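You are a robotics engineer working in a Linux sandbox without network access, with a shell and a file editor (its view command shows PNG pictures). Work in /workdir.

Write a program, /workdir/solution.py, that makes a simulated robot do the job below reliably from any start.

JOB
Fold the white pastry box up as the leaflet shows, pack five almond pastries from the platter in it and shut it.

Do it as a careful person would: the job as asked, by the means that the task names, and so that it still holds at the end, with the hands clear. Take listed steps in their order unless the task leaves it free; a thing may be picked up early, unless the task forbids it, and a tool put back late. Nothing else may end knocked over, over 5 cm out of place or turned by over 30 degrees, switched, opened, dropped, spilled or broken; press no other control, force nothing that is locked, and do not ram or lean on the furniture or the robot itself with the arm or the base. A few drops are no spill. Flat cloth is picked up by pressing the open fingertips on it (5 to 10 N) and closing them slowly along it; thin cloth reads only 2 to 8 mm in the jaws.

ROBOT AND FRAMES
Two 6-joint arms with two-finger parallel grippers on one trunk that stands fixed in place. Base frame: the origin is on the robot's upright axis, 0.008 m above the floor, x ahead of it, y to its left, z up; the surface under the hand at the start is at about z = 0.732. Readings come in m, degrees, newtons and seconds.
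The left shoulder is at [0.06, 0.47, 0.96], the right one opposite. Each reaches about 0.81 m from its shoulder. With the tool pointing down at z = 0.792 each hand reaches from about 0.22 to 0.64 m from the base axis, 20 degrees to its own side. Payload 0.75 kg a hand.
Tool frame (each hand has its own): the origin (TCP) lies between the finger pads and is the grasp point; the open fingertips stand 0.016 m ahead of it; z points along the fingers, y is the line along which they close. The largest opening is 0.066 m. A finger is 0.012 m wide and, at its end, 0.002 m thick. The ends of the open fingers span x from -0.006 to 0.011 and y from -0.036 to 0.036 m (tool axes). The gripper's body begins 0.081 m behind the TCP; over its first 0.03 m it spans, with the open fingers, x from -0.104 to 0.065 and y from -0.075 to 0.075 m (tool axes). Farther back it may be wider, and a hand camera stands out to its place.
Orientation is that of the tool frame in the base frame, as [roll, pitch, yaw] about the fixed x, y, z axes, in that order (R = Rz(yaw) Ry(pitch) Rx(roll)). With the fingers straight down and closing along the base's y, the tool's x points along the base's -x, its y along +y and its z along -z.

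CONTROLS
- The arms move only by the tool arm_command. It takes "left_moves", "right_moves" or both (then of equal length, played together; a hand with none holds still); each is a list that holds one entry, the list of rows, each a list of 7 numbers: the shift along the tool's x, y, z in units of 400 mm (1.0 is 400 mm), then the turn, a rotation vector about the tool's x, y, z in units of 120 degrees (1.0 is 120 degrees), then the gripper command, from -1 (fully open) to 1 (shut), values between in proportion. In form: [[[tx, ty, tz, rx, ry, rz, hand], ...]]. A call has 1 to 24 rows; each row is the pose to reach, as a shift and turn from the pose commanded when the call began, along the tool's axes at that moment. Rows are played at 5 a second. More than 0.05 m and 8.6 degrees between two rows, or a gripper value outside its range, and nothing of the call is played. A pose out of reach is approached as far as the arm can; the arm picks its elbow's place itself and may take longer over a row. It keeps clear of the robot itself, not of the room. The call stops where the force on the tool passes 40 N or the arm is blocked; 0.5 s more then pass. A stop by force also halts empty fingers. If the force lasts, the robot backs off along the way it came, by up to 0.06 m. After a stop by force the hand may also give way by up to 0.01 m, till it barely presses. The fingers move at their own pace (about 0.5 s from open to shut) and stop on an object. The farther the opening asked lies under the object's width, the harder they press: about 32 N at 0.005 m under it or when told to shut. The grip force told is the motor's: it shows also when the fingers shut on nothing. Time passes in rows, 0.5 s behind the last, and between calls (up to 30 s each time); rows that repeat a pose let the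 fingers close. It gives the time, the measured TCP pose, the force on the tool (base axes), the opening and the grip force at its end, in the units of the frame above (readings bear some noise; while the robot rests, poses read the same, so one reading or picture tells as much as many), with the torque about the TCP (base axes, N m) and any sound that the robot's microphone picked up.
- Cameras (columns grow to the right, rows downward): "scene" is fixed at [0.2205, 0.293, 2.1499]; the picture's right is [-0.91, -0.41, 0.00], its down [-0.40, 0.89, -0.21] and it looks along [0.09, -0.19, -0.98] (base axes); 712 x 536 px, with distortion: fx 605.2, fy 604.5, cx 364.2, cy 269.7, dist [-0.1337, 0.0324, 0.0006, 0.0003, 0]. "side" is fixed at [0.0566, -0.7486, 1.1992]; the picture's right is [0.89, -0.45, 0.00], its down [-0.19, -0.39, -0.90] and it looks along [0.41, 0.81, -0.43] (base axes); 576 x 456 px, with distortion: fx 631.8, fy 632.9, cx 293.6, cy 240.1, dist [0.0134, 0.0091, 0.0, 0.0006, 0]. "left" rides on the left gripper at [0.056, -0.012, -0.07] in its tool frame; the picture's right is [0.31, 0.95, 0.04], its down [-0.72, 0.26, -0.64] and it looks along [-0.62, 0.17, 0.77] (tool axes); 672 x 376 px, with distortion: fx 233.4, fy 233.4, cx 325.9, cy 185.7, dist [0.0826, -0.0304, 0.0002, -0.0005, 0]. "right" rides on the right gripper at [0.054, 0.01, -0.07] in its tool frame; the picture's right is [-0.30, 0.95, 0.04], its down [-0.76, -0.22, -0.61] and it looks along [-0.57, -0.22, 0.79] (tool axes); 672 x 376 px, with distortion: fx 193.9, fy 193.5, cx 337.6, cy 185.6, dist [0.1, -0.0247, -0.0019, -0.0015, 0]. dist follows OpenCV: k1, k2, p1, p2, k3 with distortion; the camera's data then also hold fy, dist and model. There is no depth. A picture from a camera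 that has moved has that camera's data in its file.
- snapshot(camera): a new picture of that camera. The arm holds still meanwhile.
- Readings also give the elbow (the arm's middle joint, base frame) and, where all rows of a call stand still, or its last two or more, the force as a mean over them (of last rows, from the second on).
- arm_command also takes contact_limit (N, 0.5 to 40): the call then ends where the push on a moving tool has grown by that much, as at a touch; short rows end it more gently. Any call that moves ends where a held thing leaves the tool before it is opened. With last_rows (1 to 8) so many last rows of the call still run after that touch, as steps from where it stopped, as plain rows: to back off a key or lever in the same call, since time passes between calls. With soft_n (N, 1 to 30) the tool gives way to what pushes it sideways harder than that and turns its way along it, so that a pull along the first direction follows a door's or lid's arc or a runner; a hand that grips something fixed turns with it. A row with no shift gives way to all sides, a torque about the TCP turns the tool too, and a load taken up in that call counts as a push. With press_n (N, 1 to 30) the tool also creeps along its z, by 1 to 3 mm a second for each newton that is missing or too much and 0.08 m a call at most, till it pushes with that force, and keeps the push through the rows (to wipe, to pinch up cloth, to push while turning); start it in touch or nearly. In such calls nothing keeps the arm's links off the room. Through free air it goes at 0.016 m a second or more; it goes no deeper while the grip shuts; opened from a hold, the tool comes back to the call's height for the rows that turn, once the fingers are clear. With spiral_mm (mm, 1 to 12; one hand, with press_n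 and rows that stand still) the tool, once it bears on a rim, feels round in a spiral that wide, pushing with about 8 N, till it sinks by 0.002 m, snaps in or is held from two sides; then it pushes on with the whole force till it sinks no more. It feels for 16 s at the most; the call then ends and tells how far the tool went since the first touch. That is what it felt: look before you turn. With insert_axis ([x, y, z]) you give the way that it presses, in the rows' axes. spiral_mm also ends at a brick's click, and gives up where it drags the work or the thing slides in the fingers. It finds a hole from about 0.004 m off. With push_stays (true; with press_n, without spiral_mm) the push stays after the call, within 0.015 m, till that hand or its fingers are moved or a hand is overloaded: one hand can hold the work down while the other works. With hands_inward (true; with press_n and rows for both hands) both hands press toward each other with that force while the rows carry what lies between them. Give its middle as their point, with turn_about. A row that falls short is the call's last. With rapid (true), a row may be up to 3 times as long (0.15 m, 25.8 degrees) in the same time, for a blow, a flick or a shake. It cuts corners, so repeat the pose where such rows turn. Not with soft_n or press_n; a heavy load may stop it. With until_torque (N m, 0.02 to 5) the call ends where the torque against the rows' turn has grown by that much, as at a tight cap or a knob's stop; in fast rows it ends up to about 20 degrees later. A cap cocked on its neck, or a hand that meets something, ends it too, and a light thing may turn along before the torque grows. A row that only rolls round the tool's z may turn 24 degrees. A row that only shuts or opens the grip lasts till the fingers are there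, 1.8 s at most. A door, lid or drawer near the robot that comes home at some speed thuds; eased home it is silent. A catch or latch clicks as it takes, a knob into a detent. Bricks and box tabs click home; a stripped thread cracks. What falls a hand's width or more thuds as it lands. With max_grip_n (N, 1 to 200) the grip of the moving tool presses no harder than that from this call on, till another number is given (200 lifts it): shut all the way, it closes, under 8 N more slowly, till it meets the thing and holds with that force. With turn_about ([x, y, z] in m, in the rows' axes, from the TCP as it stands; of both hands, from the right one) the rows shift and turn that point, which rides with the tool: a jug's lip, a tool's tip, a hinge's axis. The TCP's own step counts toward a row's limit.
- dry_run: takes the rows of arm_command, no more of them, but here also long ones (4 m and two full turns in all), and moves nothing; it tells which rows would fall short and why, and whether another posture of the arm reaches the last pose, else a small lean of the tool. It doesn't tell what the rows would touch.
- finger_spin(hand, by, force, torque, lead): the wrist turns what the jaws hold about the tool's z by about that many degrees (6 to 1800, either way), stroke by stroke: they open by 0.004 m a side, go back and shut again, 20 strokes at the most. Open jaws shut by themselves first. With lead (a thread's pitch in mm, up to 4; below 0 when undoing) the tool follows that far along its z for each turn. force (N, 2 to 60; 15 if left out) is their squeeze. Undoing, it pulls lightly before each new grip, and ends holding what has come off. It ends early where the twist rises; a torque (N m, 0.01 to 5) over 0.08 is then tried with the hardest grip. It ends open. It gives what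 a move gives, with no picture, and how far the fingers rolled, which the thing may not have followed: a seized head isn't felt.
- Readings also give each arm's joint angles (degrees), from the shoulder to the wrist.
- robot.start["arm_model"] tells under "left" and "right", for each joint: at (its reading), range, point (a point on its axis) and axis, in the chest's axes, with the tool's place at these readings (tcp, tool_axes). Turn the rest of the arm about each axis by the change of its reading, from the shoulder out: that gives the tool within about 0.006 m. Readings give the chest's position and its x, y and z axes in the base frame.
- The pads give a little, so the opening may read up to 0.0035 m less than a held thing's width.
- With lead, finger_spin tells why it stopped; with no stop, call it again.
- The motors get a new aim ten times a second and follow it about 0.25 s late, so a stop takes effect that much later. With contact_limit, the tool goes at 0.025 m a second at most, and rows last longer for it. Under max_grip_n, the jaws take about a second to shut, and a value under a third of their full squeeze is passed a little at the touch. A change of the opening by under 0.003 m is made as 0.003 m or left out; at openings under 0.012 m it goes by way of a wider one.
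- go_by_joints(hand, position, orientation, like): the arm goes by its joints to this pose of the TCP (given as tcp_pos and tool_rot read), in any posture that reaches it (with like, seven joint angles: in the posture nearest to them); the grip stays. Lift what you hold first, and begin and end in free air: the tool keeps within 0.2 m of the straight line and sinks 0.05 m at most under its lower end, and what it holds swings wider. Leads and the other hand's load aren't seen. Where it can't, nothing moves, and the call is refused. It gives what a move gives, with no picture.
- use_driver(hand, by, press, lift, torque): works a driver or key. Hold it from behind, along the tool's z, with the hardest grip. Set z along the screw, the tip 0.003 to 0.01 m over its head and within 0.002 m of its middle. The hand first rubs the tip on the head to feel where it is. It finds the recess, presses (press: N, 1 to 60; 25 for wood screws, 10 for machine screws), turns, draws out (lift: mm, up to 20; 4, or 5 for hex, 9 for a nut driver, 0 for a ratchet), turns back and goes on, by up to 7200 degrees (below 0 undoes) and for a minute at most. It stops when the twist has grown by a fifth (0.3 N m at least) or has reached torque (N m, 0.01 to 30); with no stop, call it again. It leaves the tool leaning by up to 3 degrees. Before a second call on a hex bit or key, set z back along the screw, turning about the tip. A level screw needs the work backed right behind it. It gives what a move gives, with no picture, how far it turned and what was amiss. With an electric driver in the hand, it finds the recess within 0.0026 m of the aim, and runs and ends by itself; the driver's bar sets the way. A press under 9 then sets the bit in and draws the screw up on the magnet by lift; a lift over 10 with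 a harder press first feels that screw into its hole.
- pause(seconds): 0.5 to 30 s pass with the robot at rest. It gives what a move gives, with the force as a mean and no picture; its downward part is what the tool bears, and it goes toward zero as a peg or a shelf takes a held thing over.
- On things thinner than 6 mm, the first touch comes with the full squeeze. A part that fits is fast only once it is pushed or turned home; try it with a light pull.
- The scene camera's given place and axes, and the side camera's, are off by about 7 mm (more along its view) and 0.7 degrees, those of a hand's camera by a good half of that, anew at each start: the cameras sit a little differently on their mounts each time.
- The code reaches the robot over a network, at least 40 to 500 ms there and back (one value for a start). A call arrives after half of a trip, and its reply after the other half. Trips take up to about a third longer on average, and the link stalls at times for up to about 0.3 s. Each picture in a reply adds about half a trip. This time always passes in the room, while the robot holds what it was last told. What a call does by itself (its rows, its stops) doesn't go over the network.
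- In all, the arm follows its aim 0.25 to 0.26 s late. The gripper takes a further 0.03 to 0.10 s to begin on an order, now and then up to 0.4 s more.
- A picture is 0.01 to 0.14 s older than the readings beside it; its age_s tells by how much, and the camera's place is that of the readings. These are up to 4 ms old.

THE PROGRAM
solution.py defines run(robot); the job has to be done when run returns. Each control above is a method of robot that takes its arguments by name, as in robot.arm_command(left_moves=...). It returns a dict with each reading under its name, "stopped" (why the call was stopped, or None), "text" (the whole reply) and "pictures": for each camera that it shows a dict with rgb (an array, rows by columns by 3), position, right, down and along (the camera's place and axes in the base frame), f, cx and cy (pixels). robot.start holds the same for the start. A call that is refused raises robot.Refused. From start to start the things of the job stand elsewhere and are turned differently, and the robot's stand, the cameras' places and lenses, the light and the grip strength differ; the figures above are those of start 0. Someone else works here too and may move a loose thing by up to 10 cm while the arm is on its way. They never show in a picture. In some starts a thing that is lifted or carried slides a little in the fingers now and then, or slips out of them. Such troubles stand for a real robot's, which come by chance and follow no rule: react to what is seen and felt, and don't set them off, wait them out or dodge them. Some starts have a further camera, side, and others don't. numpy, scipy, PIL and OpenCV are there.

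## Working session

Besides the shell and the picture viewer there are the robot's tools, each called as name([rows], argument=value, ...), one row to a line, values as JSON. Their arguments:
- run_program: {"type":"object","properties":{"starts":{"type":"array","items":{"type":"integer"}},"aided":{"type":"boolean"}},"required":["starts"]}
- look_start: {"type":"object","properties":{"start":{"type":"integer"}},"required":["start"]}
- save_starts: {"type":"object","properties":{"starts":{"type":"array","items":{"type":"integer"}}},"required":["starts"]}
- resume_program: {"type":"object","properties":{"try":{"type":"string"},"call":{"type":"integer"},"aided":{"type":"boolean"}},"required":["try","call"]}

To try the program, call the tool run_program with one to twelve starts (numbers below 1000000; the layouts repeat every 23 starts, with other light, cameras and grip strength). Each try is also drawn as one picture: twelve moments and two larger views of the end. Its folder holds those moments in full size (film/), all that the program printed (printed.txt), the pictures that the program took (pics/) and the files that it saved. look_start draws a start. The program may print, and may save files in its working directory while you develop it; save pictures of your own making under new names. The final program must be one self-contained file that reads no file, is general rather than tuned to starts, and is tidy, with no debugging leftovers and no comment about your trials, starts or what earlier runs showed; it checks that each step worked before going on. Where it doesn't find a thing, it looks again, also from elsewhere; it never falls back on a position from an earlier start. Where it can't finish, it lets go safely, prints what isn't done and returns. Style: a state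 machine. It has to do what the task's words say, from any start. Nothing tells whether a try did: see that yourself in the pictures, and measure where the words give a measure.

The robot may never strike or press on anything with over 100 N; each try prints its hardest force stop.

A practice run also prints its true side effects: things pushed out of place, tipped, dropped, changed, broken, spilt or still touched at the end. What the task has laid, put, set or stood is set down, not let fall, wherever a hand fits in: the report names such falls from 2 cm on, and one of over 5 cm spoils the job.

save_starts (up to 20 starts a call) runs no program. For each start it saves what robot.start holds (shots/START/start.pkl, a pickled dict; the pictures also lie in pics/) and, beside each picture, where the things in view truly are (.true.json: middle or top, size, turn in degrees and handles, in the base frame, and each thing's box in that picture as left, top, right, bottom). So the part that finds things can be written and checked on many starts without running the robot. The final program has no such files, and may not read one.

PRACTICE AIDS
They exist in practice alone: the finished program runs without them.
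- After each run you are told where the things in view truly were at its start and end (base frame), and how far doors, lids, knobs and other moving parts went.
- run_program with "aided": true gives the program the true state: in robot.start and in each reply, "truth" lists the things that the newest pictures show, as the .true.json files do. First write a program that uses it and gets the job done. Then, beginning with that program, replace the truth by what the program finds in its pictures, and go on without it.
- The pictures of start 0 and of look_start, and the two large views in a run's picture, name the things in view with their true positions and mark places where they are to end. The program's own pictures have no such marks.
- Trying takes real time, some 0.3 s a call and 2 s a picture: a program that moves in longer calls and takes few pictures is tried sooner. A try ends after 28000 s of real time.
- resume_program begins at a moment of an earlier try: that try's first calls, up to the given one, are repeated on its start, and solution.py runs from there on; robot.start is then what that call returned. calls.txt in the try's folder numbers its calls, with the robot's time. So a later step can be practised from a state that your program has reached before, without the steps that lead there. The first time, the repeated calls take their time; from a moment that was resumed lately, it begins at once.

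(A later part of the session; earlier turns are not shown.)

```bash
cd /workdir && sed -n 1,330p src/fold.py
```

```text
FOOT = (0, -0.0931, -HALF)
SHUTTING_LINE = -0.045


def straddle(H, inner, tilt, gap, along=0.0):
    """Fingers across a crease H: the inner fingertip at (y, z) = inner, the closing line raised by tilt."""
    y, z = vec(0, cos(tilt), sin(tilt)), vec(0, sin(tilt), -cos(tilt))
    return H @ frame(tool_axes(z, y), vec(along, *inner) + y * gap / 2)


def swung(H, degrees):
    """The motion that turns things about a crease."""
    return about(H[:3, 3], H[:3, 0], degrees)


def opening(slant, depth):
    """Finger gap round a panel that meets the closing line at `slant`, its edge `depth` up the outer finger."""
    return max(CARD, (depth * cos(slant) + CARD) / sin(slant) - 0.096 * depth)


def span(a, b, step):
    """From a (left out) to b in steps no longer than step."""
    return np.linspace(a, b, int(np.ceil(abs(b - a) / step - 1e-6)) + 1)[1:]


class Folder(Watcher):
    """The folds of the box."""

    def lift_ear(self, name):
        """Press beside the crease with one finger and raise the ear's end with the other."""
        arm, H, length = self.left, self.box.crease(name), PANELS[name].length
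        gap, inner, start, top = length + 0.005, (-0.005, HALF), -2.1, 46
        H = shift(np.copysign(0.008, -PANELS[name].flat[0, 3]) * self.box.pose[:3, 0]) @ H
        frames = [straddle(H, inner, tilt, gap) for tilt in (start, top)]
        path = self.approach(Task(arm, frames, OPEN)).to(straddle(H, (-0.006, 0.012), start, OPEN), step=0.02)
        path.to(straddle(H, (-0.006, HALF + 0.001), start, OPEN), step=0.004)
        path.to(straddle(H, (-0.006, HALF), start, OPEN), push=-2 * UP).to().to(frames[0], gap).to()
        self.play(path.to(push=-13 * UP).to(gap=gap - 0.012).to(rows=5), max_grip_n=7)
        inset, path = arm.gap + 0.001 - length, Path(arm)
        for tilt in span(start, top, 3.5):
            inner = (-inset - 0.004 * tilt / top, HALF)
            path.to(straddle(H, inner, tilt, arm.gap), push=-14 * UP - 4 * H[:3, 1])
        self.play(path)
        self.note('lifted', arm)
        path = Path(arm)
        for tilt in span(top, 24, 6):
            path.to(straddle(H, inner, tilt, arm.gap), push=-8 * UP)
        self.play(path.to(straddle(H, inner, 24, OPEN), OPEN, push=0, rows=2))
        self.withdraw(arm)
        self.box.angles[name] = 20

    def raise_by_ear(self, side, top=54):
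        """Take the raised back ear across its width and turn the side up with it."""
        arm, H, width = self.left, self.box.crease(side + " side"), 0.0454
        along = apply(inv(H) @ self.box.panel(side + " back ear"), (0, 0.029, 0))[0]
        F = straddle(H, (0.0023, HALF), -1, width, along)
        path = self.approach(Task(arm, [F, swung(H, top) @ F], OPEN, 20))
        path.to(shift(0.012 * UP) @ F, step=0.02).to(shift(0.003 * UP) @ F, rows=2)
        path.to(gap=width + 0.002, rows=2).to(F, width - 0.015, push=-3 * UP, rows=3).to(rows=3)
        self.play(path, max_grip_n=22)
        path = Path(arm)
        for tilt in span(0, top, 3.5):
            path.to(swung(H, tilt) @ F, push=-8 * UP)
        self.play(path.to(rows=8))
        self.note('top', arm)
        path = Path(arm)
        for tilt in span(top, top - 22, 6):
            path.to(swung(H, tilt) @ F, push=-3 * UP)
        self.play(path, max_grip_n=200)
        self.withdraw(arm, 0.06)
        self.box.angles[side + " side"] = 25

    def astride(self, name, angle, height, along=0.0):
        """Fingers astride a wall bent to angle, their tips `height` from its crease."""
        H = self.box.crease(name)
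        return straddle(H, (height * cos(angle), height * sin(angle)), angle - 90, 0, along)

    def turn_up(self, name, goal, first, room=0.0, along=0.0, hold=3.0, steepest=50):
        """One stroke: close the fingers round a panel's edge, the tool tilted by `first`, and bend it toward goal.

        `room` is how far the crease floats over the table; it is brought down as the fingers close.
        """
        arm, H, angle, length = self.left, self.box.crease(name), self.box.angles[name], PANELS[name].length
        first = max(first, angle - 90)
        depth = min((length - 0.004) * sin(angle - first), (length * sin(angle) + room - 0.002) / cos(first))
        shut = 90 if depth > 0.029 else 58

        def width(slant):
            return opening(slant, depth)

        def holding(tilt, slant):
            a = tilt + slant
            edge = length * vec(cos(a), sin(a)) + HALF * vec(sin(a), -cos(a))
            return straddle(H, edge + depth * vec(sin(tilt), -cos(tilt)), tilt, -width(slant), along)

        slant, last = angle - first, min(steepest, goal - shut + 3)
        start, wide = holding(first, slant), min(OPEN, width(slant) + 0.018)
        path = self.approach(Task(arm, [start, holding(first, shut), holding(last, shut)], wide, 10, 0.05))
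        path.to(start @ shift(0, 0.002, -0.004), step=0.015).to().to(start, width(slant), rows=3)
        path.to(push=-7 * UP)
        for s in span(slant, shut, 3.5):
            path.to(holding(first, s), max(0, width(s) - 0.010))
        self.play(path.to(gap=0, rows=2)); self.note('shut', arm)
        slant = min(np.arange(slant, 91), key=lambda s: abs(width(s) - arm.gap - 0.001) - s * 1e-7)
        path = Path(arm).to(holding(first, slant), step=0.004)
        for tilt in span(first, last, 3.5):
            path.to(holding(tilt, slant))
        self.play(path); self.note(f'top {slant:.0f}', arm)
        self.take(self.robot.pause(seconds=hold))
        path = Path(arm)
        for tilt in span(last, max(-10, 0.58 * (last + slant) - slant), 6):
            path.to(holding(tilt, slant), push=-2 * UP)
        self.play(path)
        self.withdraw(arm, min(OPEN, arm.gap + 0.022), by=0.05)
        self.box.angles[name] = 0.57 * (last + slant)

    def twist_ear(self, name, goal=162, hold=10):
        """Pinch an ear of a standing side and swing it in, leaning on it so that the box stays put."""
        arm, H, angle = self.left, self.box.crease(name), self.box.angles[name]
        up = np.sign(H[2, 0])
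        F = H @ frame(tool_axes((-up, 0, 0), UP), (0.004 * up, 0.034, 0))
        path = self.approach(Task(arm, [swung(H, a) @ F for a in (angle, 65, goal)], 0.025, 20, 0.04))
        path.to(swung(H, angle) @ F, step=0.015).to(gap=0, rows=3).to().to(push=-12 * UP)
        for a in span(angle, goal, 7):
            path.to(swung(H, a) @ F)
        self.play(path); self.note('twisted', arm)
        self.take(self.robot.pause(seconds=hold))
        path = Path(arm)
        for a in span(goal, 0.55 * goal, 7):
            path.to(swung(H, a) @ F)
        self.play(path)
        self.withdraw(arm, 0.022, by=0.04)
        self.box.angles[name] = 0.53 * goal

    def drag(self, *poses):
        """Slide the box through these poses: with the fingertips on its floor or, once the lid is up, by its front wall."""
        if self.box.angles["back"] > 15:
            self.take_front(*poses)
            for pose in poses:
                self.carry(pose)
            return self.withdraw(self.right, 0.025)
        options = []
        for u, v in ((0, 0.03), (-0.05, 0.04), (0.05, 0.04), (0, -0.03)):
            start = straddle(np.eye(4), (v - 0.03, HALF), 0, 0.06, u)
            options.append(Task(self.left, [pose @ start for pose in (self.box.pose, *poses)], 0.06, 30, 0.07, False))
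        task = max(options, key=lambda task: self.choose(task)[0] - 0.05 * options.index(task))
        self.press(task, 10)
        path = Path(self.left)
        for F in task.frames[2:]:
            path.to(F, step=0.008, degrees=1.5)
        self.play(path.to()); self.note('dragged', self.left)
        self.withdraw(self.left, by=0.07)
        self.box.pose = poses[-1]

    def raise_front(self):
        """The left hand lifts the box by its near side, the right gets under the front flap and stands it up."""
        left, right, box = self.left, self.right, self.box
        hold = self.astride("near side", box.angles["near side"], 0.015, 0.0)
        lifted = swung(box.panel("flap") @ shift(0, PANELS["flap"].length, 0), -5) @ hold
        H = box.crease("front")

        def pushing(out, height):
            return straddle(H, (out, height), 0, 0, 0.07) @ frame(turn(UP, 90))

        arc = [pushing(0.103 * cos(a) - 0.010, 0.103 * sin(a) - 0.038) for a in (28, 36, 44, 52, 60)]
        arc += [pushing(0.064 * cos(a) + 0.004, 0.064 * sin(a) - 0.003) for a in (66, 74, 82, 90, 95)]
        before, under = pushing(0.12, 0.006), pushing(0.096, 0.004)
        lifting = Task(left, [hold, lifted], 0.03, 30)
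        raising = Task(right, [before, under, *arc], 0, (-25, 25, -35, 35, -45, 45), 0.04, partner=lifting)
        self.make_room(lifting, raising)
        self.play(self.approach(lifting, alone=False).to(hold, step=0.02).to(gap=0, rows=3).to().to(lifted, step=0.008))
        self.play(self.approach(raising, alone=False).to(before, step=0.015).to(under, step=0.008)); self.note('under', left, right)
        self.play(Path(left).to(hold, rows=8).to(push=-8 * UP), Path(right).to(arc[0], rows=8)); self.note('down', left, right)
        path = Path(right)
        for F in arc[1:]:
            path.to(F, step=0.006)
        self.play(path); self.note('up', left, right)
        self.take(self.robot.pause(seconds=8))
        path = Path(right)
        for a in span(90, 48, 5):
            path.to(pushing(0.064 * cos(a) + 0.004 + 0.02 * max(0, 1 - (a - 48) / 21), 0.064 * sin(a) - 0.003))
        self.play(path)
        self.play(Path(right).to(pushing(0.12, 0.08), step=0.02))
        self.withdraw(left, 0.025)
        box.angles["front"] = 50

    def front_point(self, front, rim, inner, inset=0.0):
        """In the front crease's (y, z): a point on the inner wall's outside, with the creases so bent."""
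        box = self.box.bent({"front": front, "rim": rim, "inner": inner})
        return apply(inv(box.crease("front")) @ box.panel("inner"), (0, 0.0476 - inset, -HALF))[1:]

    def pin(self, u, v):
        """Both fingertips on the flat card, side by side across the box."""
        return self.box.pose @ frame(tool_axes(-UP, vec(1, 0, 0)), (u, v, HALF))

    def press(self, task, force):
        F = task.frames[1]
        path = self.approach(task, alone=False).to(shift(0.006 * UP) @ F, step=0.02)
        self.play(path.to(F, push=-force * UP, rows=3).to())

    def crease_front(self):
        """Pinch the inner wall and lean it over, so that both creases at the front wall's top keep a bend."""
        arm, H, angles = self.left, self.box.crease("front"), self.box.angles

        def holding(bend, depth, thick=0.0):
            tilt = max(-10, sum(bend) - 79)
            gap = opening(min(90, sum(bend) - tilt), depth) + thick
            return straddle(H, self.front_point(*bend) + depth * vec(sin(tilt), -cos(tilt)), tilt, -gap, 0.025), gap

        rest, half, full, end = [angles[name] for name in ("front", "rim", "inner")], (28, 10, 45), (14, 78, 45), (32, 48, 27)
        start, gap = holding(rest, 0.036)
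        frames = [start, holding(half, 0.036)[0], *(holding(bend, 0.052)[0] for bend in np.linspace(half, full, 5))]
        path = self.approach(Task(arm, frames, min(OPEN, gap + 0.024), 20)).to(start, step=0.015).to(gap=gap, rows=3)
        for k, bend in enumerate(np.linspace(rest, half, 14)):
            F, gap = holding(bend, 0.036)
            path.to(F, max(0, gap - 0.010), push=-k * UP)
        self.play(path.to(rows=5)); self.note('half', arm)
        path = Path(arm).to(push=0, rows=2).to(holding(half, 0.036, 0.004)[0], 0.016, rows=2)
        self.play(path.to(holding(half, 0.058, 0.004)[0], rows=4).to(push=-8 * UP, rows=2).to(holding(half, 0.058)[0], 0, rows=3).to().to()); self.note('deep', arm)
        path = Path(arm)
        for bend in np.linspace(half, full, 16):
            path.to(holding(bend, 0.056)[0], push=-13 * UP)
        self.play(path); self.note('creased', arm)
        self.take(self.robot.pause(seconds=10))
        path = Path(arm)
        for k, bend in enumerate(np.linspace(full, end, 10)):
            path.to(holding(bend, 0.052)[0], push=(k - 9) * UP)
        self.play(path)
        self.withdraw(arm, 0.028, by=0.065)
        self.box.angles.update(front=36, rim=48, inner=27)

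    def lock_front(self):
        """The left hand pins the box; the right stands the front up, rolls the inner wall over and squeezes it home."""
        arm, H, angles = self.right, self.box.crease("front"), self.box.angles

        def rolling(front, total):
            rim = np.interp(total - front, (0, 100, 180), (0, 58, 88))
            tip = self.front_point(front, rim, total - front - rim, 0.010)
            across = 0.048 * vec(cos(front), sin(front)) + (HALF, 0) - tip
            tilt = np.clip(np.degrees(np.arctan2(across[1], across[0])), -40, np.interp(total, (230, 270), (0, 4)))
            gap = across[0] / cos(tilt) if total > 150 else 0.044
            return straddle(H, tip, tilt, gap), gap

        def reached(front):
            tip = apply(inv(H) @ arm.tips, (0, -arm.gap / 2, 0))[1:] - 0.052 * vec(cos(front + 6), sin(front + 6))
            return np.degrees(np.arctan2(tip[1], tip[0])) % 360 + 2

        rest = vec(angles["front"], angles["front"] + angles["rim"] + angles["inner"])
        stages = [rest, vec(60, 150), vec(83, 150), vec(83, 165)]
        frames = [rolling(*stage)[0] for stage in stages + [(83, 195), (90, 230), (90, 273)]]
        before = shift(0.018 * H[:3, 1]) @ frames[0]
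        pinning = Task(self.left, [self.pin(0, 0.045)], 0.04, (-35,), 0.06)
        task = Task(arm, [before, *frames], 0.044, 30, 0.03, partner=pinning)
        self.make_room(pinning, task)
        self.press(pinning, 18)
        path = self.approach(task, alone=False).to(before, step=0.012).to(frames[0], step=0.008)
        for a, b in zip(stages, stages[1:]):
            for t in span(0, 1, 4 / np.abs(b - a).max()):
                path.to(*rolling(*(a + t * (b - a))))
        self.play(path); self.note('stood', arm)
        total, force = 165, 12
        for _ in range(22):
            front = np.interp(total, (195, 220), (83, 90))
            F, gap = rolling(front, min(273, total + 7))
            squeeze = force * max(0, sin(total - 180)) / 1500
            self.play(Path(arm).to(F, max(0, gap - squeeze), -force * max(0.3, cos(total - 180)) * UP, rows=3).to())
            now = reached(front); self.note(f'{force} N {now:.0f}', arm)
            force = min(24, force + 3) if now < total + 4 else max(10, force - 7)
            total = max(now, 165)
            if total > 234:
                break
        else:
            raise Trouble("the inner wall doesn't roll over")
        self.play(Path(arm).to(self.on_front(0, 0.008, 0.034), 0.034, push=-8 * UP, rows=4).to(rows=3)); self.note('low', arm)
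        self.play(Path(arm).to(self.on_front(-4, 0.009), 0, rows=6).to(rows=5)); self.note('squeezed', arm)
        path = Path(arm).to(self.on_front(2), rows=4).to(rows=3).to(self.on_front(8), rows=4).to(rows=3)
        self.play(path.to(push=-20 * UP, rows=3).to(rows=4)); self.note('home', arm)
        latched = arm.gap < 0.012
        self.play(Path(arm).to(push=-3 * UP, rows=3).to(straddle(H, (-0.0033, 0.008), 0, 0), 0.03, rows=4).to())
        self.withdraw(arm, by=0.07)
        self.withdraw(self.left, by=0.08)
        self.box.angles.update(dict(front=90, rim=78, inner=102) if latched else dict(front=55, rim=53, inner=55))

    def on_front(self, tilt, height=0.007, gap=0.0097):
        """Fingers astride the double front wall, the outer one on its outside."""
        return straddle(self.box.crease("front"), (HALF, height), tilt, -gap)

    def seat_front(self):
        """Press on top of the front wall so that its tabs go right into their slots."""
        F = self.pin(0, -0.0868) @ shift(0, 0, -0.051)
        task = Task(self.left, [F], 0.06, 20, 0.03)
        self.make_room(task)
        self.press(task, 10); self.note('top', self.left)
        self.play(Path(self.left).to(push=-18 * UP, rows=2).to(rows=3).to(push=-26 * UP, rows=2).to(rows=6)); self.note('top', self.left)
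        self.withdraw(self.left, by=0.04)
        self.box.angles.update(front=90, rim=90, inner=90)

    def holding_front(self, *poses):
        """The task of holding the front wall while the box goes through these poses."""
        frames = [pose @ inv(self.box.pose) @ self.on_front(-5 if pose[2, 1] > 0.05 else 6) for pose in poses]
        return Task(self.right, frames, 0.03, (20, -20), 0.06 * (poses[0][2, 1] < 0.05), False)

    def take_front(self, *poses):
        """Grip the double front wall with the right hand, so that it can bring the box to these poses."""
        path = self.approach(self.holding_front(self.box.pose, *poses), alone=False)
        path.to(shift(0.055 * UP) @ self.on_front(0)).to().to(self.on_front(0), step=0.012)
        self.play(path.to(push=-3 * UP).to(gap=0, rows=3).to().to(push=-10 * UP)); self.note('pinch', self.right)
        if not 0.005 < self.right.gap < 0.014:
            raise Trouble("the front wall is not between the fingers")

    def carry(self, pose):
        """With the front wall in the right hand, slide the box and tip it on its front edge."""
        tilts = [-5 if T[2, 1] > 0.05 else 6 for T in (self.box.pose, pose)]
        path = Path(self.right).to(self.on_front(min(tilts)), push=-9 * UP, degrees=4)
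        self.box.pose = pose
        self.play(path.to(self.on_front(min(tilts)), step=0.008, degrees=3).to(self.on_front(tilts[1]), degrees=4).to())

    def round_edge(self, name, tilt, slant, depth=0.031):
        """Fingers round the edge of a wing or the flap, which meets the closing line at `slant`."""
        H, a = self.box.crease(name), tilt + slant
        edge = PANELS[name].length * vec(cos(a), sin(a)) + HALF * vec(sin(a), -cos(a))
        along = apply(inv(H) @ self.box.panel("lid"), (0, 0.1, 0))[0]
        return straddle(H, edge + depth * vec(sin(tilt), -cos(tilt)), tilt, -opening(slant, depth), along)

    def plan_aloft(self, name, goal):
        H, angle = self.box.crease(name), self.box.angles[name]
        wide = straddle(H, (0.002, 0.006), angle - 30, OPEN, apply(inv(H) @ self.box.panel("lid"), (0, 0.1, 0))[0])
        frames = [self.round_edge(name, *grip) for grip in ((angle - 50, 50), (angle - 50, 90), (goal - 87, 90))]
        return Task(self.left, [wide, *frames], OPEN, 40, 0.045 * H[:3, 2])
```

```bash
cd /workdir && sed -n 331,520p src/fold.py; cat src/pack.py src/job.py
```

```text
    def present(self, flat, tips, *tasks):
        """Carry the box near the pose `flat`, tipped by an angle within `tips`, to where these tasks are easy."""
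        def place(x, y, yaw, tip):
            return shift(x / 1000, y / 1000, 0) @ flat @ about(FOOT, UP, yaw / 3) @ about(FOOT, (1, 0, 0), tip / 2)

        def passable(pose):
            return arm.margin(arm.angles(self.holding_front(pose).frames[1] @ arm.grasp)) > 2

        arm = self.right
        holding = Task(arm, [self.on_front(-5 if tips[0] else 6)], 0.01, 0, 0, False)
        holding.grasps = [(0, arm.grasp)]
        ease, way = self.best_place([holding, *tasks], place, (-80, -120, -90, 2 * tips[0]), (80, 80, 90, 2 * tips[1]), passable)
        if ease < -0.1:
            raise Stuck("there is no room to fold the lid")
        for pose in way:
            self.carry(pose)
        P('present', round(ease, 1), len(way), I(mm(way[-1][:3, 3])), I(rotvec(way[-1][:3, :3])))

    def fold_lid(self, strokes):
        """The right hand tips the box forward, so that its lid floats, and the left makes these (panel, goal, hold) strokes."""
        flat = self.box.pose
        tipped = [flat @ about(FOOT, UP, yaw) @ about(FOOT, (1, 0, 0), 15) for yaw in (-15, 15)]
        self.make_room(self.holding_front(flat, *tipped))
        self.take_front(*tipped)
        try:
            for name, goal, hold in strokes:
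                self.lookout(self.left)
                self.present(flat, (10, 30), self.plan_aloft(name, goal))
                self.see(self.left); self.note('tipped', self.right)
                self.fold_aloft(name, goal, hold)
        finally:
            self.let_go(self.left)
            self.lookout(self.left)
            self.present(flat, (0, 0))
        self.withdraw(self.right, 0.03)

    def fold_aloft(self, name, goal, hold):
        """Close the fingers round a panel of the floating lid and turn it over its crease."""
        arm, task, first, last = self.left, self.plan_aloft(name, goal), self.box.angles[name] - 50, goal - 87
        path = self.approach(task, alone=False).to(task.frames[1], step=0.012).to(task.frames[2], opening(50, 0.031), rows=5)
        for slant in span(50, 90, 3.5):
            path.to(self.round_edge(name, first, slant), max(0, opening(slant, 0.031) - 0.010))
        self.play(path.to(gap=0, rows=2)); self.note('shut', arm, self.right)
        path = Path(arm)
        for tilt in span(first, last, 4.5):
            path.to(self.round_edge(name, tilt, 90))
        self.play(path); self.note('top', arm, self.right)
        self.take(self.robot.pause(seconds=hold))
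        path = Path(arm)
        for tilt in span(last, 0.58 * goal - 90, 6):
            path.to(self.round_edge(name, tilt, 90))
        self.play(path.to(gap=0.03, rows=3).to().to(path.end[0] @ shift(0, 0, -0.055), step=0.015))
        self.box.angles[name] = 0.55 * goal

    def behind_lid(self, back, lid, reach=0.153, off=0.0):
        """Fingertips on the lid's outside, `reach` from its crease, with the back wall and the lid so bent."""
        point = apply(self.box.bent({"back": back, "lid": lid}).panel("lid"), (0, reach, -HALF - off))
        lean = np.interp(back + lid, (85, 170), (50, 40))
        axes = self.box.pose[:3, :3] @ turn((1, 0, 0), -lean) @ tool_axes(-UP, vec(1, 0, 0))
        return frame(axes, point) @ shift(0.0049 * np.interp(back + lid + lean, (170, 190), (1, -1)), 0, 0)

    def plan_raising(self, start=21):
        """The tasks of pinning the floor, of lifting the lid by a wing, and of standing it up from `start` on."""
        arm, box, options = self.left, self.box, []
        H = box.crease("back")
        for wing in ("near wing", "far wing"):
            F = self.astride(wing, box.angles[wing], 0.013, apply(inv(box.crease(wing)) @ box.panel("lid"), (0, 0.075, 0))[0])
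            F = about(F[:3, 3], H[:3, 0], -33) @ F
            options.append(Task(arm, [F, swung(H, 70 - box.angles["back"]) @ F], 0.03, 0, -0.055 * F[:3, 2]))
        lifting = max(options, key=lambda task: self.choose(task)[0])
        arc = [self.behind_lid(a, 6, off=0.020 * np.tan(np.radians(max(0, 49 - a)))) for a in span(start - 17, 88, 4)]
        arc += [self.behind_lid(90, a) for a in (10, 14, 18, 22)]
        return Task(self.right, [self.pin(0, 0.0)], 0.04, (30,), 0.06), lifting, Task(arm, arc, 0.04, 0, -0.04 * arc[0][:3, 2])

    def lift_lid(self):
        """The right hand pins the floor and the left lifts the lid by a wing."""
        arm, H, (pinning, lifting, _) = self.left, self.box.crease("back"), self.plan_raising()
        start = self.box.angles["back"]
        self.press(pinning, 15)
        F, path = lifting.frames[1], self.approach(lifting, alone=False)
        path.to(F, step=0.015).to(gap=0, rows=3).to()
        for a in [*span(start, 70, 4), *[70] * 10, *span(70, 32, 4)]:
            path.to(swung(H, a - start) @ F)
        self.play(path); self.note('lifted', arm)
        self.withdraw(arm, 0.025, by=0.05)
        self.withdraw(self.right, by=0.08)
        self.box.angles.update(back=21, lid=4)

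    def stand_lid(self):
        """The right hand pins the floor; the left gets behind the lifted lid and stands it up."""
        arm, (pinning, _, standing) = self.left, self.plan_raising(self.box.angles["back"])
        self.press(pinning, 15)
        path = self.approach(standing, alone=False)
        for F in standing.frames[1:]:
            path.to(F, step=0.012)
        self.play(path.to()); self.note('up', arm)
        self.take(self.robot.pause(seconds=10))
        path = Path(arm)
        for a in span(100, 48, 5):
            path.to(self.behind_lid(a, 6))
        self.play(path.to(path.end[0] @ shift(0, 0, -0.05), step=0.02))
        self.withdraw(self.right, by=0.08)
        self.box.angles.update(back=42, lid=8)

    def before_front(self, v, height):
        """Fingertips side by side, coming from in front of the box."""
        return self.box.pose @ frame(turn((1, 0, 0), 45) @ tool_axes(-UP, vec(1, 0, 0)), (SHUTTING_LINE, v, height)) @ shift(-0.0049, 0, 0)

    def press_over(self, name, goal=160, hold=10):
        """Take a standing wing by its edge and carry that over toward the lid, leaning on it."""
        arm, H, angle = self.left, self.box.crease(name), self.box.angles[name]
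        along, reach = apply(inv(H) @ self.box.panel("lid"), (0, 0.1, 0))[0], PANELS[name].length - 0.007

        def holding(a):
            return straddle(H, reach * vec(cos(a), sin(a)), np.interp(a, (50, 90, 145), (-15, 0, 46)), 0, along)

        path = self.approach(Task(arm, [holding(a) for a in (angle, 110, goal)], 0.03, 20, 0.04))
        path.to(holding(angle), step=0.015).to().to(gap=0, rows=3).to(rows=4).to(push=-8 * UP)
        for a in span(angle, goal, 5):
            path.to(holding(a), push=-np.interp(a, (90, 130), (8, 14)) * UP)
        self.play(path.to(), max_grip_n=12); self.note('over', arm)
        for force in (18, 22, 26):
            if arm.tips[2, 3] > arm.aim[2, 3] + 0.0015:
                self.play(Path(arm).to(push=-force * UP, rows=2).to()); self.note('more', arm)
        self.take(self.robot.pause(seconds=hold))
        path = Path(arm)
        for a in span(goal, 0.59 * goal, 6):
            path.to(holding(a), push=-np.interp(a, (100, 160), (2, 12)) * UP)
        self.play(path, max_grip_n=200)
        self.withdraw(arm, 0.025, by=0.04)
        self.box.angles[name] = 0.59 * goal

    def on_corner(self, lid, flap, reach=0.025):
        """One fingertip on the lid and the other on its flap, `reach` from the crease: the frame and the gap."""
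        box = self.box.bent({"back": 88, "lid": lid + 2, "flap": flap})
        low, high = apply(box.panel("flap"), (SHUTTING_LINE, reach, -HALF)), apply(box.panel("lid"), (SHUTTING_LINE, 0.15, -HALF))
        return frame(tool_axes(np.cross(high - low, box.pose[:3, 0]), high - low), (low + high) / 2), np.linalg.norm(high - low)

    def plan_shutting(self, back=42, lid=8):
        """The tasks of stopping the box at its front, of swinging the lid over, and of tucking the flap in."""
        stop, flap = self.before_front(-0.095, 0.04), self.box.angles["flap"]
        arc = [self.behind_lid(a, lid, np.interp(a, (45, 90), (0.15, 0.08))) for a in span(back - 12, 90, 4)]
        arc += [self.behind_lid(90, a, np.interp(a, (10, 58), (0.08, 0.06))) for a in span(lid, 58, 3)]
        arc = [shift(SHUTTING_LINE * self.box.pose[:3, 0]) @ F for F in arc]
        backing = frame(arc[-1][:3, :3], apply(self.box.pose, (SHUTTING_LINE, 0.0945, 0.038))) @ shift(0.0049, 0, 0)
        taken, gap = self.on_corner(66, flap)
        coming = [frame(taken[:3, :3], self.on_corner(a, flap)[0][:3, 3]) for a in span(48, 66, 3)]
        return (Task(self.right, [stop], 0.04, 0, -0.03 * stop[:3, 2]),
                Task(self.left, [*arc, backing], 0.04, 0, -0.04 * arc[0][:3, 2], False),
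                Task(self.right, [*coming, self.on_corner(78, 103)[0]], gap, 40, 0.012, False))

    def shut_lid(self):
        """The left hand swings the lid over and then backs the box; the right tucks the flap in and presses the lid home."""
        left, right, angles, ahead = self.left, self.right, self.box.angles, self.box.pose[:3, 1]
        stopping, swinging, tucking = self.plan_shutting(angles["back"], angles["lid"])
        (_, *arc, backing), (_, *coming, _) = swinging.frames, tucking.frames
        self.make_room(stopping, swinging, tucking)
        self.play(self.approach(stopping, alone=False).to(stopping.frames[1], step=0.01))
        path = self.approach(swinging, alone=False)
        for F in arc:
            path.to(F, step=0.012)
        self.play(path.to()); self.note('half', left, right)
        angles.update(back=90, lid=58)
        self.play(Path(right).to(self.before_front(-0.14, 0.07), step=0.02))
        path = self.approach(tucking, alone=False)
        for F in coming:
            path.to(F)
        self.play(path.to(push=-3 * UP)); self.note('taken', left, right)
        path = Path(left).to(shift(0.012 * UP + 0.02 * ahead) @ arc[-1], step=0.012).to(shift(0.025 * (UP + ahead)) @ backing, step=0.015)
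        self.play(path.to(shift(0.012 * ahead) @ backing, step=0.012).to(backing, step=0.004).to()); self.note('backed', left, right)
        for lid, bend, force in ((68, 80, 4), (70, 95, 7), (73, 102, 9), (76, 102, 9)):
            self.play(Path(right).to(*self.on_corner(lid, bend), force * ahead - 3 * UP, rows=5).to(), Path(left).to(push=-0.7 * force * ahead, rows=5))
            self.note(f'tuck {lid} {bend}', left, right)

        def on_lid(lid):
            point = apply(inv(self.box.pose) @ self.box.bent({"lid": lid}).panel("lid"), (0, 0.155, -HALF))
            return straddle(self.box.pose, point[1:], 14, -0.05, SHUTTING_LINE)

        self.play(Path(right).to(on_lid(79), 0.05, -3 * UP, rows=6), Path(left).to(push=0, rows=5)); self.note('off', left, right)
        for a in (83, 87, 90):
            self.play(Path(right).to(on_lid(a), push=-3 * UP, rows=3).to()); self.note(f'down {a}', left, right)
        self.take(self.robot.pause(seconds=10))
        self.play(Path(left).to(shift(0.03 * ahead) @ backing, step=0.01))
        self.withdraw(left, by=0.08); self.note('left off')
        self.withdraw(right, by=0.09)
        angles.update(back=90, lid=90)


class Packer(Folder):
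    """Moves the pastries into the box."""

    def slots(self, size=Pastry.SIZE):
        """Places in the box, in the order of packing: one along the back wall and four side by side before it."""
        outer, height = 0.083 - size[1] / 2, HALF + size[2] / 2
        return [Pastry(self.box.pose @ frame(turn(UP, yaw), (u, v, height)), size)
                for u, v, yaw in [(0, 0.058, 0)] + [(u, -0.02, 90) for u in np.linspace(outer, -outer, 4)]]

    def plan_packing(self):
        """Tasks that stand for setting the pastries down."""
        first, far, *_, near = self.slots()
        return [Task(self.right, [F], 0.045, 30) for F in (first.hold(18), far.hold(0), near.hold(0))]

    def elbow_room(self, pastry, others):
        """How far each finger may stand off the pastry, to come down between it and what lies beside it."""
        steps, room = np.arange(0.001, 0.017, 0.001), []
        for side in (-1, 1):
            points = apply(pastry.pose, np.outer(side * (pastry.size[1] / 2 + steps), (0, 1, 0)))
            free = np.abs(beyond(*apply(inv(self.platter[0]), points).T[:2], self.platter[1]) + 0.002) > 0.003
            for other in others:
                free &= beyond(*apply(inv(other.pose), points).T[:2], other.size / 2) > 0
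            room.append(max(0.002, np.cumprod(free).sum() / 2000))
        return room

    def plan_transfer(self, arm, pastry, slot, steepest, others):
        """The best task that takes a pastry to a slot, where the tool may tilt by `steepest`, and how easy it is."""
        room, level, best = self.elbow_room(pastry, others), self.box.pose[2, 3] + 0.068, (-99.0, -99.0, None)
        tilts = itertools.product((0, 10, -10, 18, -18, 26, -26, 33, -33, 40, -40), (0, 10, -10, 18, -18, 26, -26))
        for cost, first, last in sorted((abs(a) / 60 + abs(a - b) / 90, a, b) for a, b in tilts if abs(b) <= steepest and abs(a - b) < 27):
            for half_turn in (0, 180) if best[0] < 0.9 - cost else ():
                pick = pastry.hold(first)
                place = Pastry(slot.pose @ frame(turn(UP, half_turn)), slot.size).rolled(last - first).hold(first)
                over = [shift((level - F[2, 3]) * UP) @ F for F in (pick, place)]
                beside = shift((room[1] - room[0]) / 2 * pastry.pose[:3, 1]) @ pick
                task = Task(arm, [beside, pick, *over, place], min(OPEN, (pastry.size[1] + sum(room)) / cos(first)), 40, 0.05)
                worth, ease, _ = self.choose(task, least=0)
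                best = max(best, (worth - cost, ease, task), key=lambda option: option[0])
        return best[1:]

    def next_transfer(self, pastries):
        """The task that fills the first slot that can be filled.

        A slot beyond the right hand's reach is filled by the left, with a pastry that was laid in a later slot.
        """
        slots = self.slots()
        places = [next((k for k, slot in enumerate(slots) if pastry.lies_at(slot)), len(slots)) for pastry in pastries]

        def urgency(n):
            middle = pastries[n].pose[:3, 3]
            return np.abs(apply(inv(self.box.pose), middle)).max() < 0.11, np.linalg.norm(middle - self.right.chain.shoulder)

        for n in sorted(range(len(pastries)), key=urgency, reverse=True):
            pastry, others = pastries[n], pastries[:n] + pastries[n + 1:]
            for k, arm in itertools.product(sorted(set(range(places[n])) - set(places)), self.arms[::-1]):
                ease, task = self.plan_transfer(arm, pastry, self.slots(pastry.size)[k], 26 if k < 3 else 10, others)
                if ease > 0.15:
                    self.note(f'slot {k} {arm.name} {ease:.1f} gap {task.gap:.3f} tilt {np.degrees(np.arcsin([task.frames[2][2, 1], task.frames[-1][2, 1]])).round()}')
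                    return task
        raise Trouble("no further pastry is in sight and in reach")

    def move_pastry(self, task):
        """Take a pastry with a light grip, carry it low over the front wall and set it down."""
        arm, (_, beside, pick, high, over, place) = task.arm, task.frames
        self.play(self.approach(task, alone=False).to(shift(0.008 * UP) @ beside, step=0.012).to(beside, rows=3).to()); self.note('at', arm)
        short = arm.tips[2, 3] - beside[2, 3]
        if short > 0.003:
            pick, high, over, place = (shift((short + 0.002) * UP) @ F for F in (pick, high, over, place))
        self.play(Path(arm).to(gap=0).to(pick, rows=2).to(rows=5), max_grip_n=4); self.note('grip', arm)
        if not 0.02 < arm.gap < 0.044:
            raise Trouble("no pastry is between the fingers")
        path = Path(arm).to(high, step=0.015).to(over, step=0.03).to().to(shift(0.008 * UP) @ place, step=0.012)
        self.play(path.to(place, rows=3).to(), sliding=False); self.note('down', arm)
        self.play(Path(arm).to(gap=arm.gap + 0.007).to(rows=3), max_grip_n=200)
        self.play(Path(arm).to(shift(0.02 * UP) @ place, step=0.007).to(over, step=0.02))


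class State(enum.Enum):
    """The steps of the job, each with the number of turns that it may take."""

    SURVEY = ("finding the flat box", 4)
    SIDES = ("folding the sides up", 26)
    EARS = ("folding the ears in", 16)
    FRONT = ("raising the front wall", 6)
    CREASE = ("bending the inner wall", 6)
    LOCK = ("locking the inner wall", 12)
    WINGS = ("folding the wings and the flap", 14)
    LID = ("raising the lid", 10)
    PACK = ("packing the pastries", 18)
    SHUT = ("shutting the box", 7)
    DONE = ("", 1)


class Job(Packer):
    """The state machine. In each turn, a state does the next thing that the box is seen to lack, or hands on."""

    def __init__(self, robot):
        super().__init__(robot)
        self.state, self.turns, self.presses = State.SURVEY, collections.Counter(), 0

    def run(self):
        while self.state is not State.DONE and self.turns[self.state] < self.state.value[1]:
            self.turns[self.state] += 1
            self.turn()
        self.let_go(self.right, self.left)
        self.attempt(self.park, *self.arms)
        if self.state is not State.DONE:
            print("Not done:", ", ".join(state.value[0] for state in list(State)[list(State).index(self.state):-1]))

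    def turn(self):
        following = self.attempt(getattr(self, "on_" + self.state.name.lower() + "_state"))
        if following:
            self.state = following
        elif self.state is not State.SURVEY:
            any(self.attempt(self.see, *self.arms) for _ in range(3))

    def attempt(self, action, *arguments):
        """The result of the action, or None if the box had to be moved first or something went wrong."""
        try:
            return action(*arguments)
        except Cramped as cramped:
            self.attempt(self.drag, *cramped.args)
        except Trouble as trouble:
            print(f"While {self.state.value[0]}: {trouble}")
            self.let_go(self.right, self.left)

    def on_survey_state(self):
        self.calibrate()
        return State.SIDES

    def on_sides_state(self):
        sides = [side for side in ("near", "far") if self.box.angles[side + " side"] < 76]
        for side in sorted(sides, key=lambda side: self.box.angles[side + " side"] + self.box.angles[side + " back ear"] < 10):
            angle = self.box.angles[side + " side"]
            try:
                if angle > 12:
                    return self.turn_up(side + " side", 139, 0 if angle < 45 else -12, hold=3 if angle < 45 else 12)
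                return self.raise_by_ear(side) if self.box.angles[side + " back ear"] > 10 else self.lift_ear(side + " back ear")
            except Stuck:
                continue
        if sides:
            raise Stuck("there is no room for the hand")
        return State.EARS

    def on_ears_state(self):
        for name in ("far back ear", "near back ear", "near front ear", "far front ear"):
            if self.box.angles[name] < 74:
                return self.twist_ear(name)
        return State.FRONT

    def on_front_state(self):
        return self.raise_front() if self.box.angles["front"] < 30 else State.CREASE

    def on_crease_state(self):
        return self.crease_front() if self.box.angles["rim"] + self.box.angles["inner"] < 55 else State.LOCK

    def on_lock_state(self):
        if sum(self.box.angles[name] for name in ("front", "rim", "inner")) < 255:
            self.heard, self.presses = "", 0
            return self.lock_front()
        if self.presses >= (1 if self.heard.count("click") >= 2 else 3):
            return State.WINGS
        self.seat_front()
        self.presses += 1

    def on_wings_state(self):
        angles = self.box.angles
        strokes = [(name, *rest) for name, least, *rest in (("far wing", 45, 140, 3), ("near wing", 45, 140, 3), ("flap", 40, 98, 1))
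                   if angles[name] < least]
        if strokes:
            return self.fold_lid(strokes)
        for name in ("near wing", "far wing"):
            if angles[name] < 87:
                return self.press_over(name, 156)
        return State.LID

    def on_lid_state(self):
        if self.box.angles["back"] > 34:
            return State.PACK
        if self.box.angles["back"] > 12:
            return self.stand_lid()
        raising, shutting = self.plan_raising(), self.plan_shutting()
        for tasks in ([*self.plan_packing(), *raising, *shutting], [*raising, *shutting], raising):
            try:
                self.make_room(*tasks)
            except Stuck:
                continue
            return self.lift_lid()
        raise Stuck("there is no room for the hands")

    def on_pack_state(self):
        pastries = self.pastries()
        if all(any(pastry.lies_at(slot) for pastry in pastries) for slot in self.slots()):
            return State.SHUT
        things, self.things = self.things, self.leaflet
        try:
            self.move_pastry(self.next_transfer(pastries))
        finally:
            self.things = things

    def on_shut_state(self):
        return self.shut_lid() if self.box.angles["back"] + self.box.angles["lid"] < 172 else State.DONE


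def run(robot):
    Job(robot).run()
```

```bash
cd /workdir && cat src/dev.py exp/common.py exp/model.py exp/all.py tools/mx.sh tools/out.sh tools/ed.py tools/lib.py
```

```text
import pickle, json, time, traceback
np.set_printoptions(precision=4, suppress=True, linewidth=160)
_out = open('out.txt', 'w')
def P(*a): print(*a, file=_out, flush=True)
def I(x): return ','.join(str(int(round(v))) for v in x)
def mm(x): return (np.asarray(x) * 1000).round(1)

class Spy:
    def __init__(s, robot):
        s.r = robot; s.start = robot.start; s.Refused = robot.Refused; s.n = 0; s.T = {}; s.all = []; s.upd(robot.start)
    def upd(s, o):
        s.o = {**s.__dict__.get("o", {}), **o}; s.now = {}; s.all = o.get('truth') or []
        for t in s.all:
            if 'box' in t['name']: s.T[t['name'][17:]] = t; s.now[t['name'][17:]] = t
        for k, t in list(s.now.items()):
            side = k.split(' ')[0] + ' side'
            if k.endswith('ear') and side not in s.now and '' in s.T:
                a = np.array(t['axis']); a = a * np.sign(a[2] + 1e-9); y = s.T['']['yaw']
                if a[2] > .1: s.T[side] = dict(now=float(np.degrees(np.arctan2(a[2], (a[0] * cos(y) + a[1] * sin(y)) * (1 if 'right' in k else -1)))))
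    def __getattr__(s, name):
        def f(**kw):
            s.n += 1; o = getattr(s.r, name)(**kw); s.upd(o)
            extra = [l for l in o['text'].split('\n') if l and not l.startswith(('stops so', 'time_s', 'left_', 'right_', 'chest', 'left joints', 'right joints'))]
            if extra and name != 'snapshot': P('   !', s.n, *extra)
            return o
        return f
    def box(s):
        t = s.T['']; yaw = t['yaw']
        if 'left side' in s.now and 'right side' in s.now:
            d = np.array(s.now['right side']['pivot']) - s.now['left side']['pivot']; yaw = np.degrees(np.arctan2(d[1], d[0]))
        return frame(turn(UP, yaw), t['centre'])
    def angles(s):
        last = s.__dict__.setdefault('last', {}); new = {k: t['now'] for k, t in sorted(s.T.items()) if abs(t.get('now', 0) - last.get(k, 0)) > 1.4}; last.update(new)
        return ' '.join(f"{''.join(w[0] for w in k.split())}={a:.0f}" for k, a in new.items())
    def say(s, tag, *arms):
        B = s.box(); b = s.T['']; bs = f"B{I(B[:3,3]*1000)} {b['yaw']:.0f}/{b['tilt']}"
        P(f'{s.n:3d} {tag}', *[f"{a.name[0]}{I((inv(B)@a.tips)[:3,3]*1000)} e{I(B[:3,:3].T@(a.tips[:3,3]-a.aim[:3,3])*1000)} F{I(a.force)} g{a.gap*1000:.0f}/{a.grip:.0f}" for a in arms],
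          bs * (bs != s.__dict__.get('bs')), s.angles()); s.bs = bs

def D6(x): return frame(Rotation.from_rotvec(x[:3], degrees=True).as_matrix(), np.array(x[3:]) / 1000)

NAMES = {'front wall': 'front', 'wall top': 'rim', 'inner wall': 'inner', 'back wall': 'back', 'lid': 'lid', 'lid flap': 'flap'}
for _a, _b in (('left', 'near'), ('right', 'far')):
    for _c, _d in (('side', 'side'), ('front ear', 'front ear'), ('back ear', 'back ear'), ('lid wing', 'wing')): NAMES[f'{_a} {_c}'] = f'{_b} {_d}'
def true_box(s, z=None):
    box = Box(s.box(), {NAMES[k]: t['now'] for k, t in s.T.items() if k in NAMES})
    A = [(apply(inv(box.pose), box.crease(NAMES[k])[:3, 3]), t['pivot']) for k, t in s.now.items() if k in NAMES] + [(np.zeros(3), s.T['']['centre'])]
    if len(A) > 3:
        a, b = (np.array([complex(*x[i][:2]) for x in A]) for i in (0, 1))
        r = ((b - b.mean()) * (a - a.mean()).conj()).sum(); r /= abs(r); c = b.mean() - r * a.mean()
        box.pose = frame(turn(UP, np.degrees(np.angle(r))), (c.real, c.imag, box.pose[2, 3]))
    if z and s.T['']['centre'][2] > z + .006:
        a, b = (np.array([x[i] for x in A]) for i in (0, 1)); R = Rotation.align_vectors(b - b.mean(0), a - a.mean(0))[0].as_matrix()
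        box.pose = frame(R, b.mean(0) - R @ a.mean(0))
    elif z: box.pose[2, 3] = z
    return box

print = lambda *a, **k: __builtins__['print'](*a, **(k or dict(file=_out, flush=True))) if isinstance(__builtins__, dict) else __builtins__.print(*a, **(k or dict(file=_out, flush=True)))
def logged(f):
    def g(x, *a, **k):
        P(f'{x.s.n:3d} t{x.s.o.get("time_s",0):.0f} >>', f.__name__, *[v if isinstance(v, str) else f'{I(v[:2,3]*1000)}/{rotvec(v[:3,:3])[2]:.0f}' for v in a[:1] if isinstance(v, (str, np.ndarray))]); x.last = f.__name__ + ' ' + (a[0] if a and isinstance(a[0], str) else '')
        return f(x, *a, **k)
    return g
class X(Job):
    def __init__(x, robot):
        x.s = Spy(robot); x.log = []; x.last = ''; x.mock = 'Mock' in str(robot)
        if 'arm_model' not in robot.start or not all(c in robot.start.get('pictures', {}) for c in ('scene', *HANDS)):
            x.s.start = dict(robot.start); x.s.start['arm_model'] = MODEL
            x.s.start['pictures'] = {h: x.s.snapshot(camera=h)['pictures'][h] for h in ('scene', *HANDS)}
        super().__init__(x.s); x.L = x.left; x.R = x.right
    def look(x, camera):
        if x.mock and x.things: return None
        v = super().look(camera); v.camera = camera; v.call = x.s.n; v.truth = x.s.all; return v
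    def calibrate(x):
        if x.mock: x.park(*x.arms); x.find_blank(); D = true_box(x.s).pose @ inv(x.box.pose); x.box = true_box(x.s); x.origin = x.box.pose; x.table = x.origin[2, 3] - HALF; x.things = [(u @ inv(D), a, b) for u, a, b in x.things]; x.leaflet = x.things[:-1]; x.platter = (D @ x.platter[0], x.platter[1]); return
        super().calibrate()
        if AIDED: P('calib error', amounts(inv(true_box(x.s).pose) @ x.box.pose).round(1)[2:], *[a.offset.round(1) for a in x.arms], amounts(x.scene_mount).round(1))
        x.dump([], x.box, x.box, [])
    def dump(x, views, guess, box, fresh):
        x.log.append(dict(call=x.s.n, state=x.state.name, last=x.last, guess=(guess.pose, dict(guess.angles)), box=(box.pose, dict(box.angles)), fresh=fresh, heard=x.heard,
                          views=[(v.camera, v.call, v.pose, v.truth) for v in views], balls=[a.balls(a.q, a.gap) for a in x.arms]))
        pickle.dump(dict(log=x.log, origin=x.origin, table=x.table, things=x.things, leaflet=x.leaflet, platter=x.platter, scene_mount=x.scene_mount,
                         palettes={k: (p.wood, p.card) for k, p in x.palettes.items()}, arms=[(a.offset, a.mount, a.told_mount) for a in x.arms]), open('log.pkl', 'wb'))
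    def track(x, views):
        if x.mock: return
        now = {}
        for v in views: x.s.upd(dict(truth=v.truth)); now.update(x.s.now)
        x.s.upd(dict(truth=list(now.values()))); box = true_box(x.s, x.origin[2, 3]); fresh = [NAMES[k] for k in now if k in NAMES]
        fresh += [n.split()[0] + ' side' for n in fresh if n.endswith('ear') and box.angles[n.split()[0] + ' side'] > 7]
        box.angles = {n: (box if n in fresh else x.box).angles[n] for n in PANELS}
        x.dump(views, x.box, box, fresh); x.box = box; x.note('see' + ''.join(' ?' + ''.join(w[0] for w in n.split()) for n in PANELS if n not in fresh and n != 'floor'))
    def pastries(x):
        if x.mock:
            x.ps = getattr(x, 'ps', None) or [Pastry(frame(turn(UP, t['yaw']), t['centre']), t['size']) for t in x.s.r.pastries]; return x.ps
        x.park(x.R); T = {}; views = [x.look('scene')]
        x.lookout(x.R); views += [x.look(c) for c in HANDS]
        for v in views: T.update({tuple(t['size']): t for t in v.truth if t['name'] == 'almond pastry'})
        x.seen = getattr(x, 'seen', {}) | T; x.last = 'pastries'; x.dump(views, x.box, x.box, [])
        P('   pastries', len(T), *[f"{I(mm(apply(inv(x.box.pose),t['centre'])))}/{t['yaw']:.0f}/{t['tilt']}" for t in x.seen.values()])
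        return [Pastry(frame(turn(UP, t['yaw']), t['centre']), t['size']) for t in x.seen.values()]
    def move_pastry(x, task):
        super().move_pastry(task)
        if x.mock: p = min(x.ps, key=lambda p: np.linalg.norm(p.pose[:3, 3] - task.frames[2][:3, 3])); p.pose = task.frames[-1] @ inv(task.frames[2]) @ p.pose
    def note(x, tag, *arms):
        if not x.mock or 'slot' in tag: x.s.say(tag, *arms)
    def go(x, tag, *paths, **k): x.play(*paths, **k); x.note(tag, *[p.arm for p in paths])
for _n in 'lift_ear raise_by_ear turn_up twist_ear drag raise_front crease_front lock_front seat_front take_front fold_aloft press_over lift_lid stand_lid move_pastry shut_lid'.split(): setattr(X, _n, logged(getattr(X, _n)))

def run(robot):
    global AIDED; AIDED = 'truth' in robot.start
    try: x = X(robot); x.mock and setattr(robot, "x", x); main(x)
    except Exception: P(traceback.format_exc()[-900:])
MODEL = {'left': {'at': [52.01, 17.61, 0.0, 77.26, 0.05, 85.93, 51.91], 'range': [[-175.0, 175.0], [-104.0, 70.0], [0.0, 0.0], [2.0, 178.0], [-175.0, 175.0], [-105.0, 126.0], [-175.0, 175.0]], 'point': [[0.06, 0.47, -0.0481], [0.06, 0.47, 0.0], [0.06, 0.47, 0.0], [0.1508, 0.3537, 0.2679], [0.2735, 0.1967, 0.2509], [0.3348, 0.1182, 0.2425], [0.3338, 0.1192, 0.1377]], 'axis': [[0.0, 0.0, -1.0], [0.7881, 0.6155, 0.0], [0.0, 0.0, 0.0], [0.7881, 0.6155, 0.0], [-0.6133, 0.7853, 0.0849], [0.7881, 0.6156, -0.0009], [0.0093, -0.0103, 0.9999]], 'slides': [False, False, False, False, False, False, False], 'tcp': [0.333, 0.1202, 0.0427], 'tool_axes': [[-1.0, 0.0009, 0.0085], [0.001, 0.9999, 0.0103], [-0.0085, 0.0103, -0.9999]]}, 'right': {'at': [40.64, 7.6, 0.0, 86.35, 0.05, 86.64, 40.59], 'range': [[-175.0, 175.0], [-104.0, 70.0], [0.0, 0.0], [2.0, 178.0], [-175.0, 175.0], [-105.0, 126.0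], [-175.0, 175.0]], 'point': [[0.06, -0.47, -0.048], [0.06, -0.47, 0.0], [0.06, -0.47, 0.0], [0.1349, -0.4057, 0.2895], [0.2863, -0.2758, 0.2757], [0.362, -0.2108, 0.2689], [0.3611, -0.2114, 0.1641]], 'axis': [[0.0, 0.0, 1.0], [-0.6513, 0.7588, 0.0], [0.0, 0.0, 0.0], [-0.6513, 0.7588, 0.0], [0.757, 0.6498, -0.0688], [-0.6513, 0.7588, 0.0008], [-0.0083, -0.0061, -0.9999]], 'slides': [False, False, False, False, False, False, False], 'tcp': [0.3604, -0.212, 0.0691], 'tool_axes': [[-1.0, -0.0001, 0.0076], [-0.0001, 1.0, -0.0061], [-0.0076, -0.0061, -1.0]]}}

def main(x): x.run()
#!/bin/bash
/workdir/tools/mk.sh src/base.py src/kin.py src/view.py src/arm.py src/box.py src/room.py src/see.py src/watch.py src/fold.py src/pack.py src/job.py src/dev.py exp/model.py exp/common.py "$@"
#!/bin/bash
cd /workdir; date; n=$(ls runs | tail -1 | cut -d_ -f1); for d in runs/${n}_*; do echo $d; cat $d/out.txt; done
def sub(f,a,b,n=1):
    f='/workdir/'+f; s=open(f).read(); assert a in s,(f,a); open(f,'w').write(s.replace(a,b,n))
def cut(f,a,b,new):
    f='/workdir/'+f; s=open(f).read(); i=s.index(a); j=s.index(b,i) if b else len(s); open(f,'w').write(s[:i]+new+s[j:])
def add(f,new): open('/workdir/'+f,'a').write(new)
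import pickle,sys,os
for f in ['base','kin','view','arm','box','room','see','watch','fold','pack','job']: exec(open(f'/workdir/src/{f}.py').read())
np.set_printoptions(precision=4, suppress=True, linewidth=160)
def start(i): return pickle.load(open(f'/workdir/shots/{i}/start.pkl','rb'))
def chains(s): return {h:Chain(s['arm_model'][h],frame(np.array(s['chest axes']).T,s['chest position'])) for h in HANDS}
def readT(o,h): return frame(Rotation.from_euler('xyz', o[h + '_tool_rot'], degrees=True).as_matrix(), o[h + '_tcp_pos']) @ shift(0, 0, TIP)
def readq(o,h): return np.array(o[h+'_joint angles'])[Chain.USED]
import json,glob
def truth(i):
    T={}
    for f in sorted(glob.glob(f'/workdir/shots/{i}/pics/*.true.json')):
        d=json.load(open(f)); d=d if isinstance(d,list) else d['things']
        for t in d: T[(t['name'],tuple(t.get('centre',t.get('top',[0]))))]=t
    return list(T.values())
BOXES=pickle.load(open('/workdir/tools/boxes.pkl','rb'))
```

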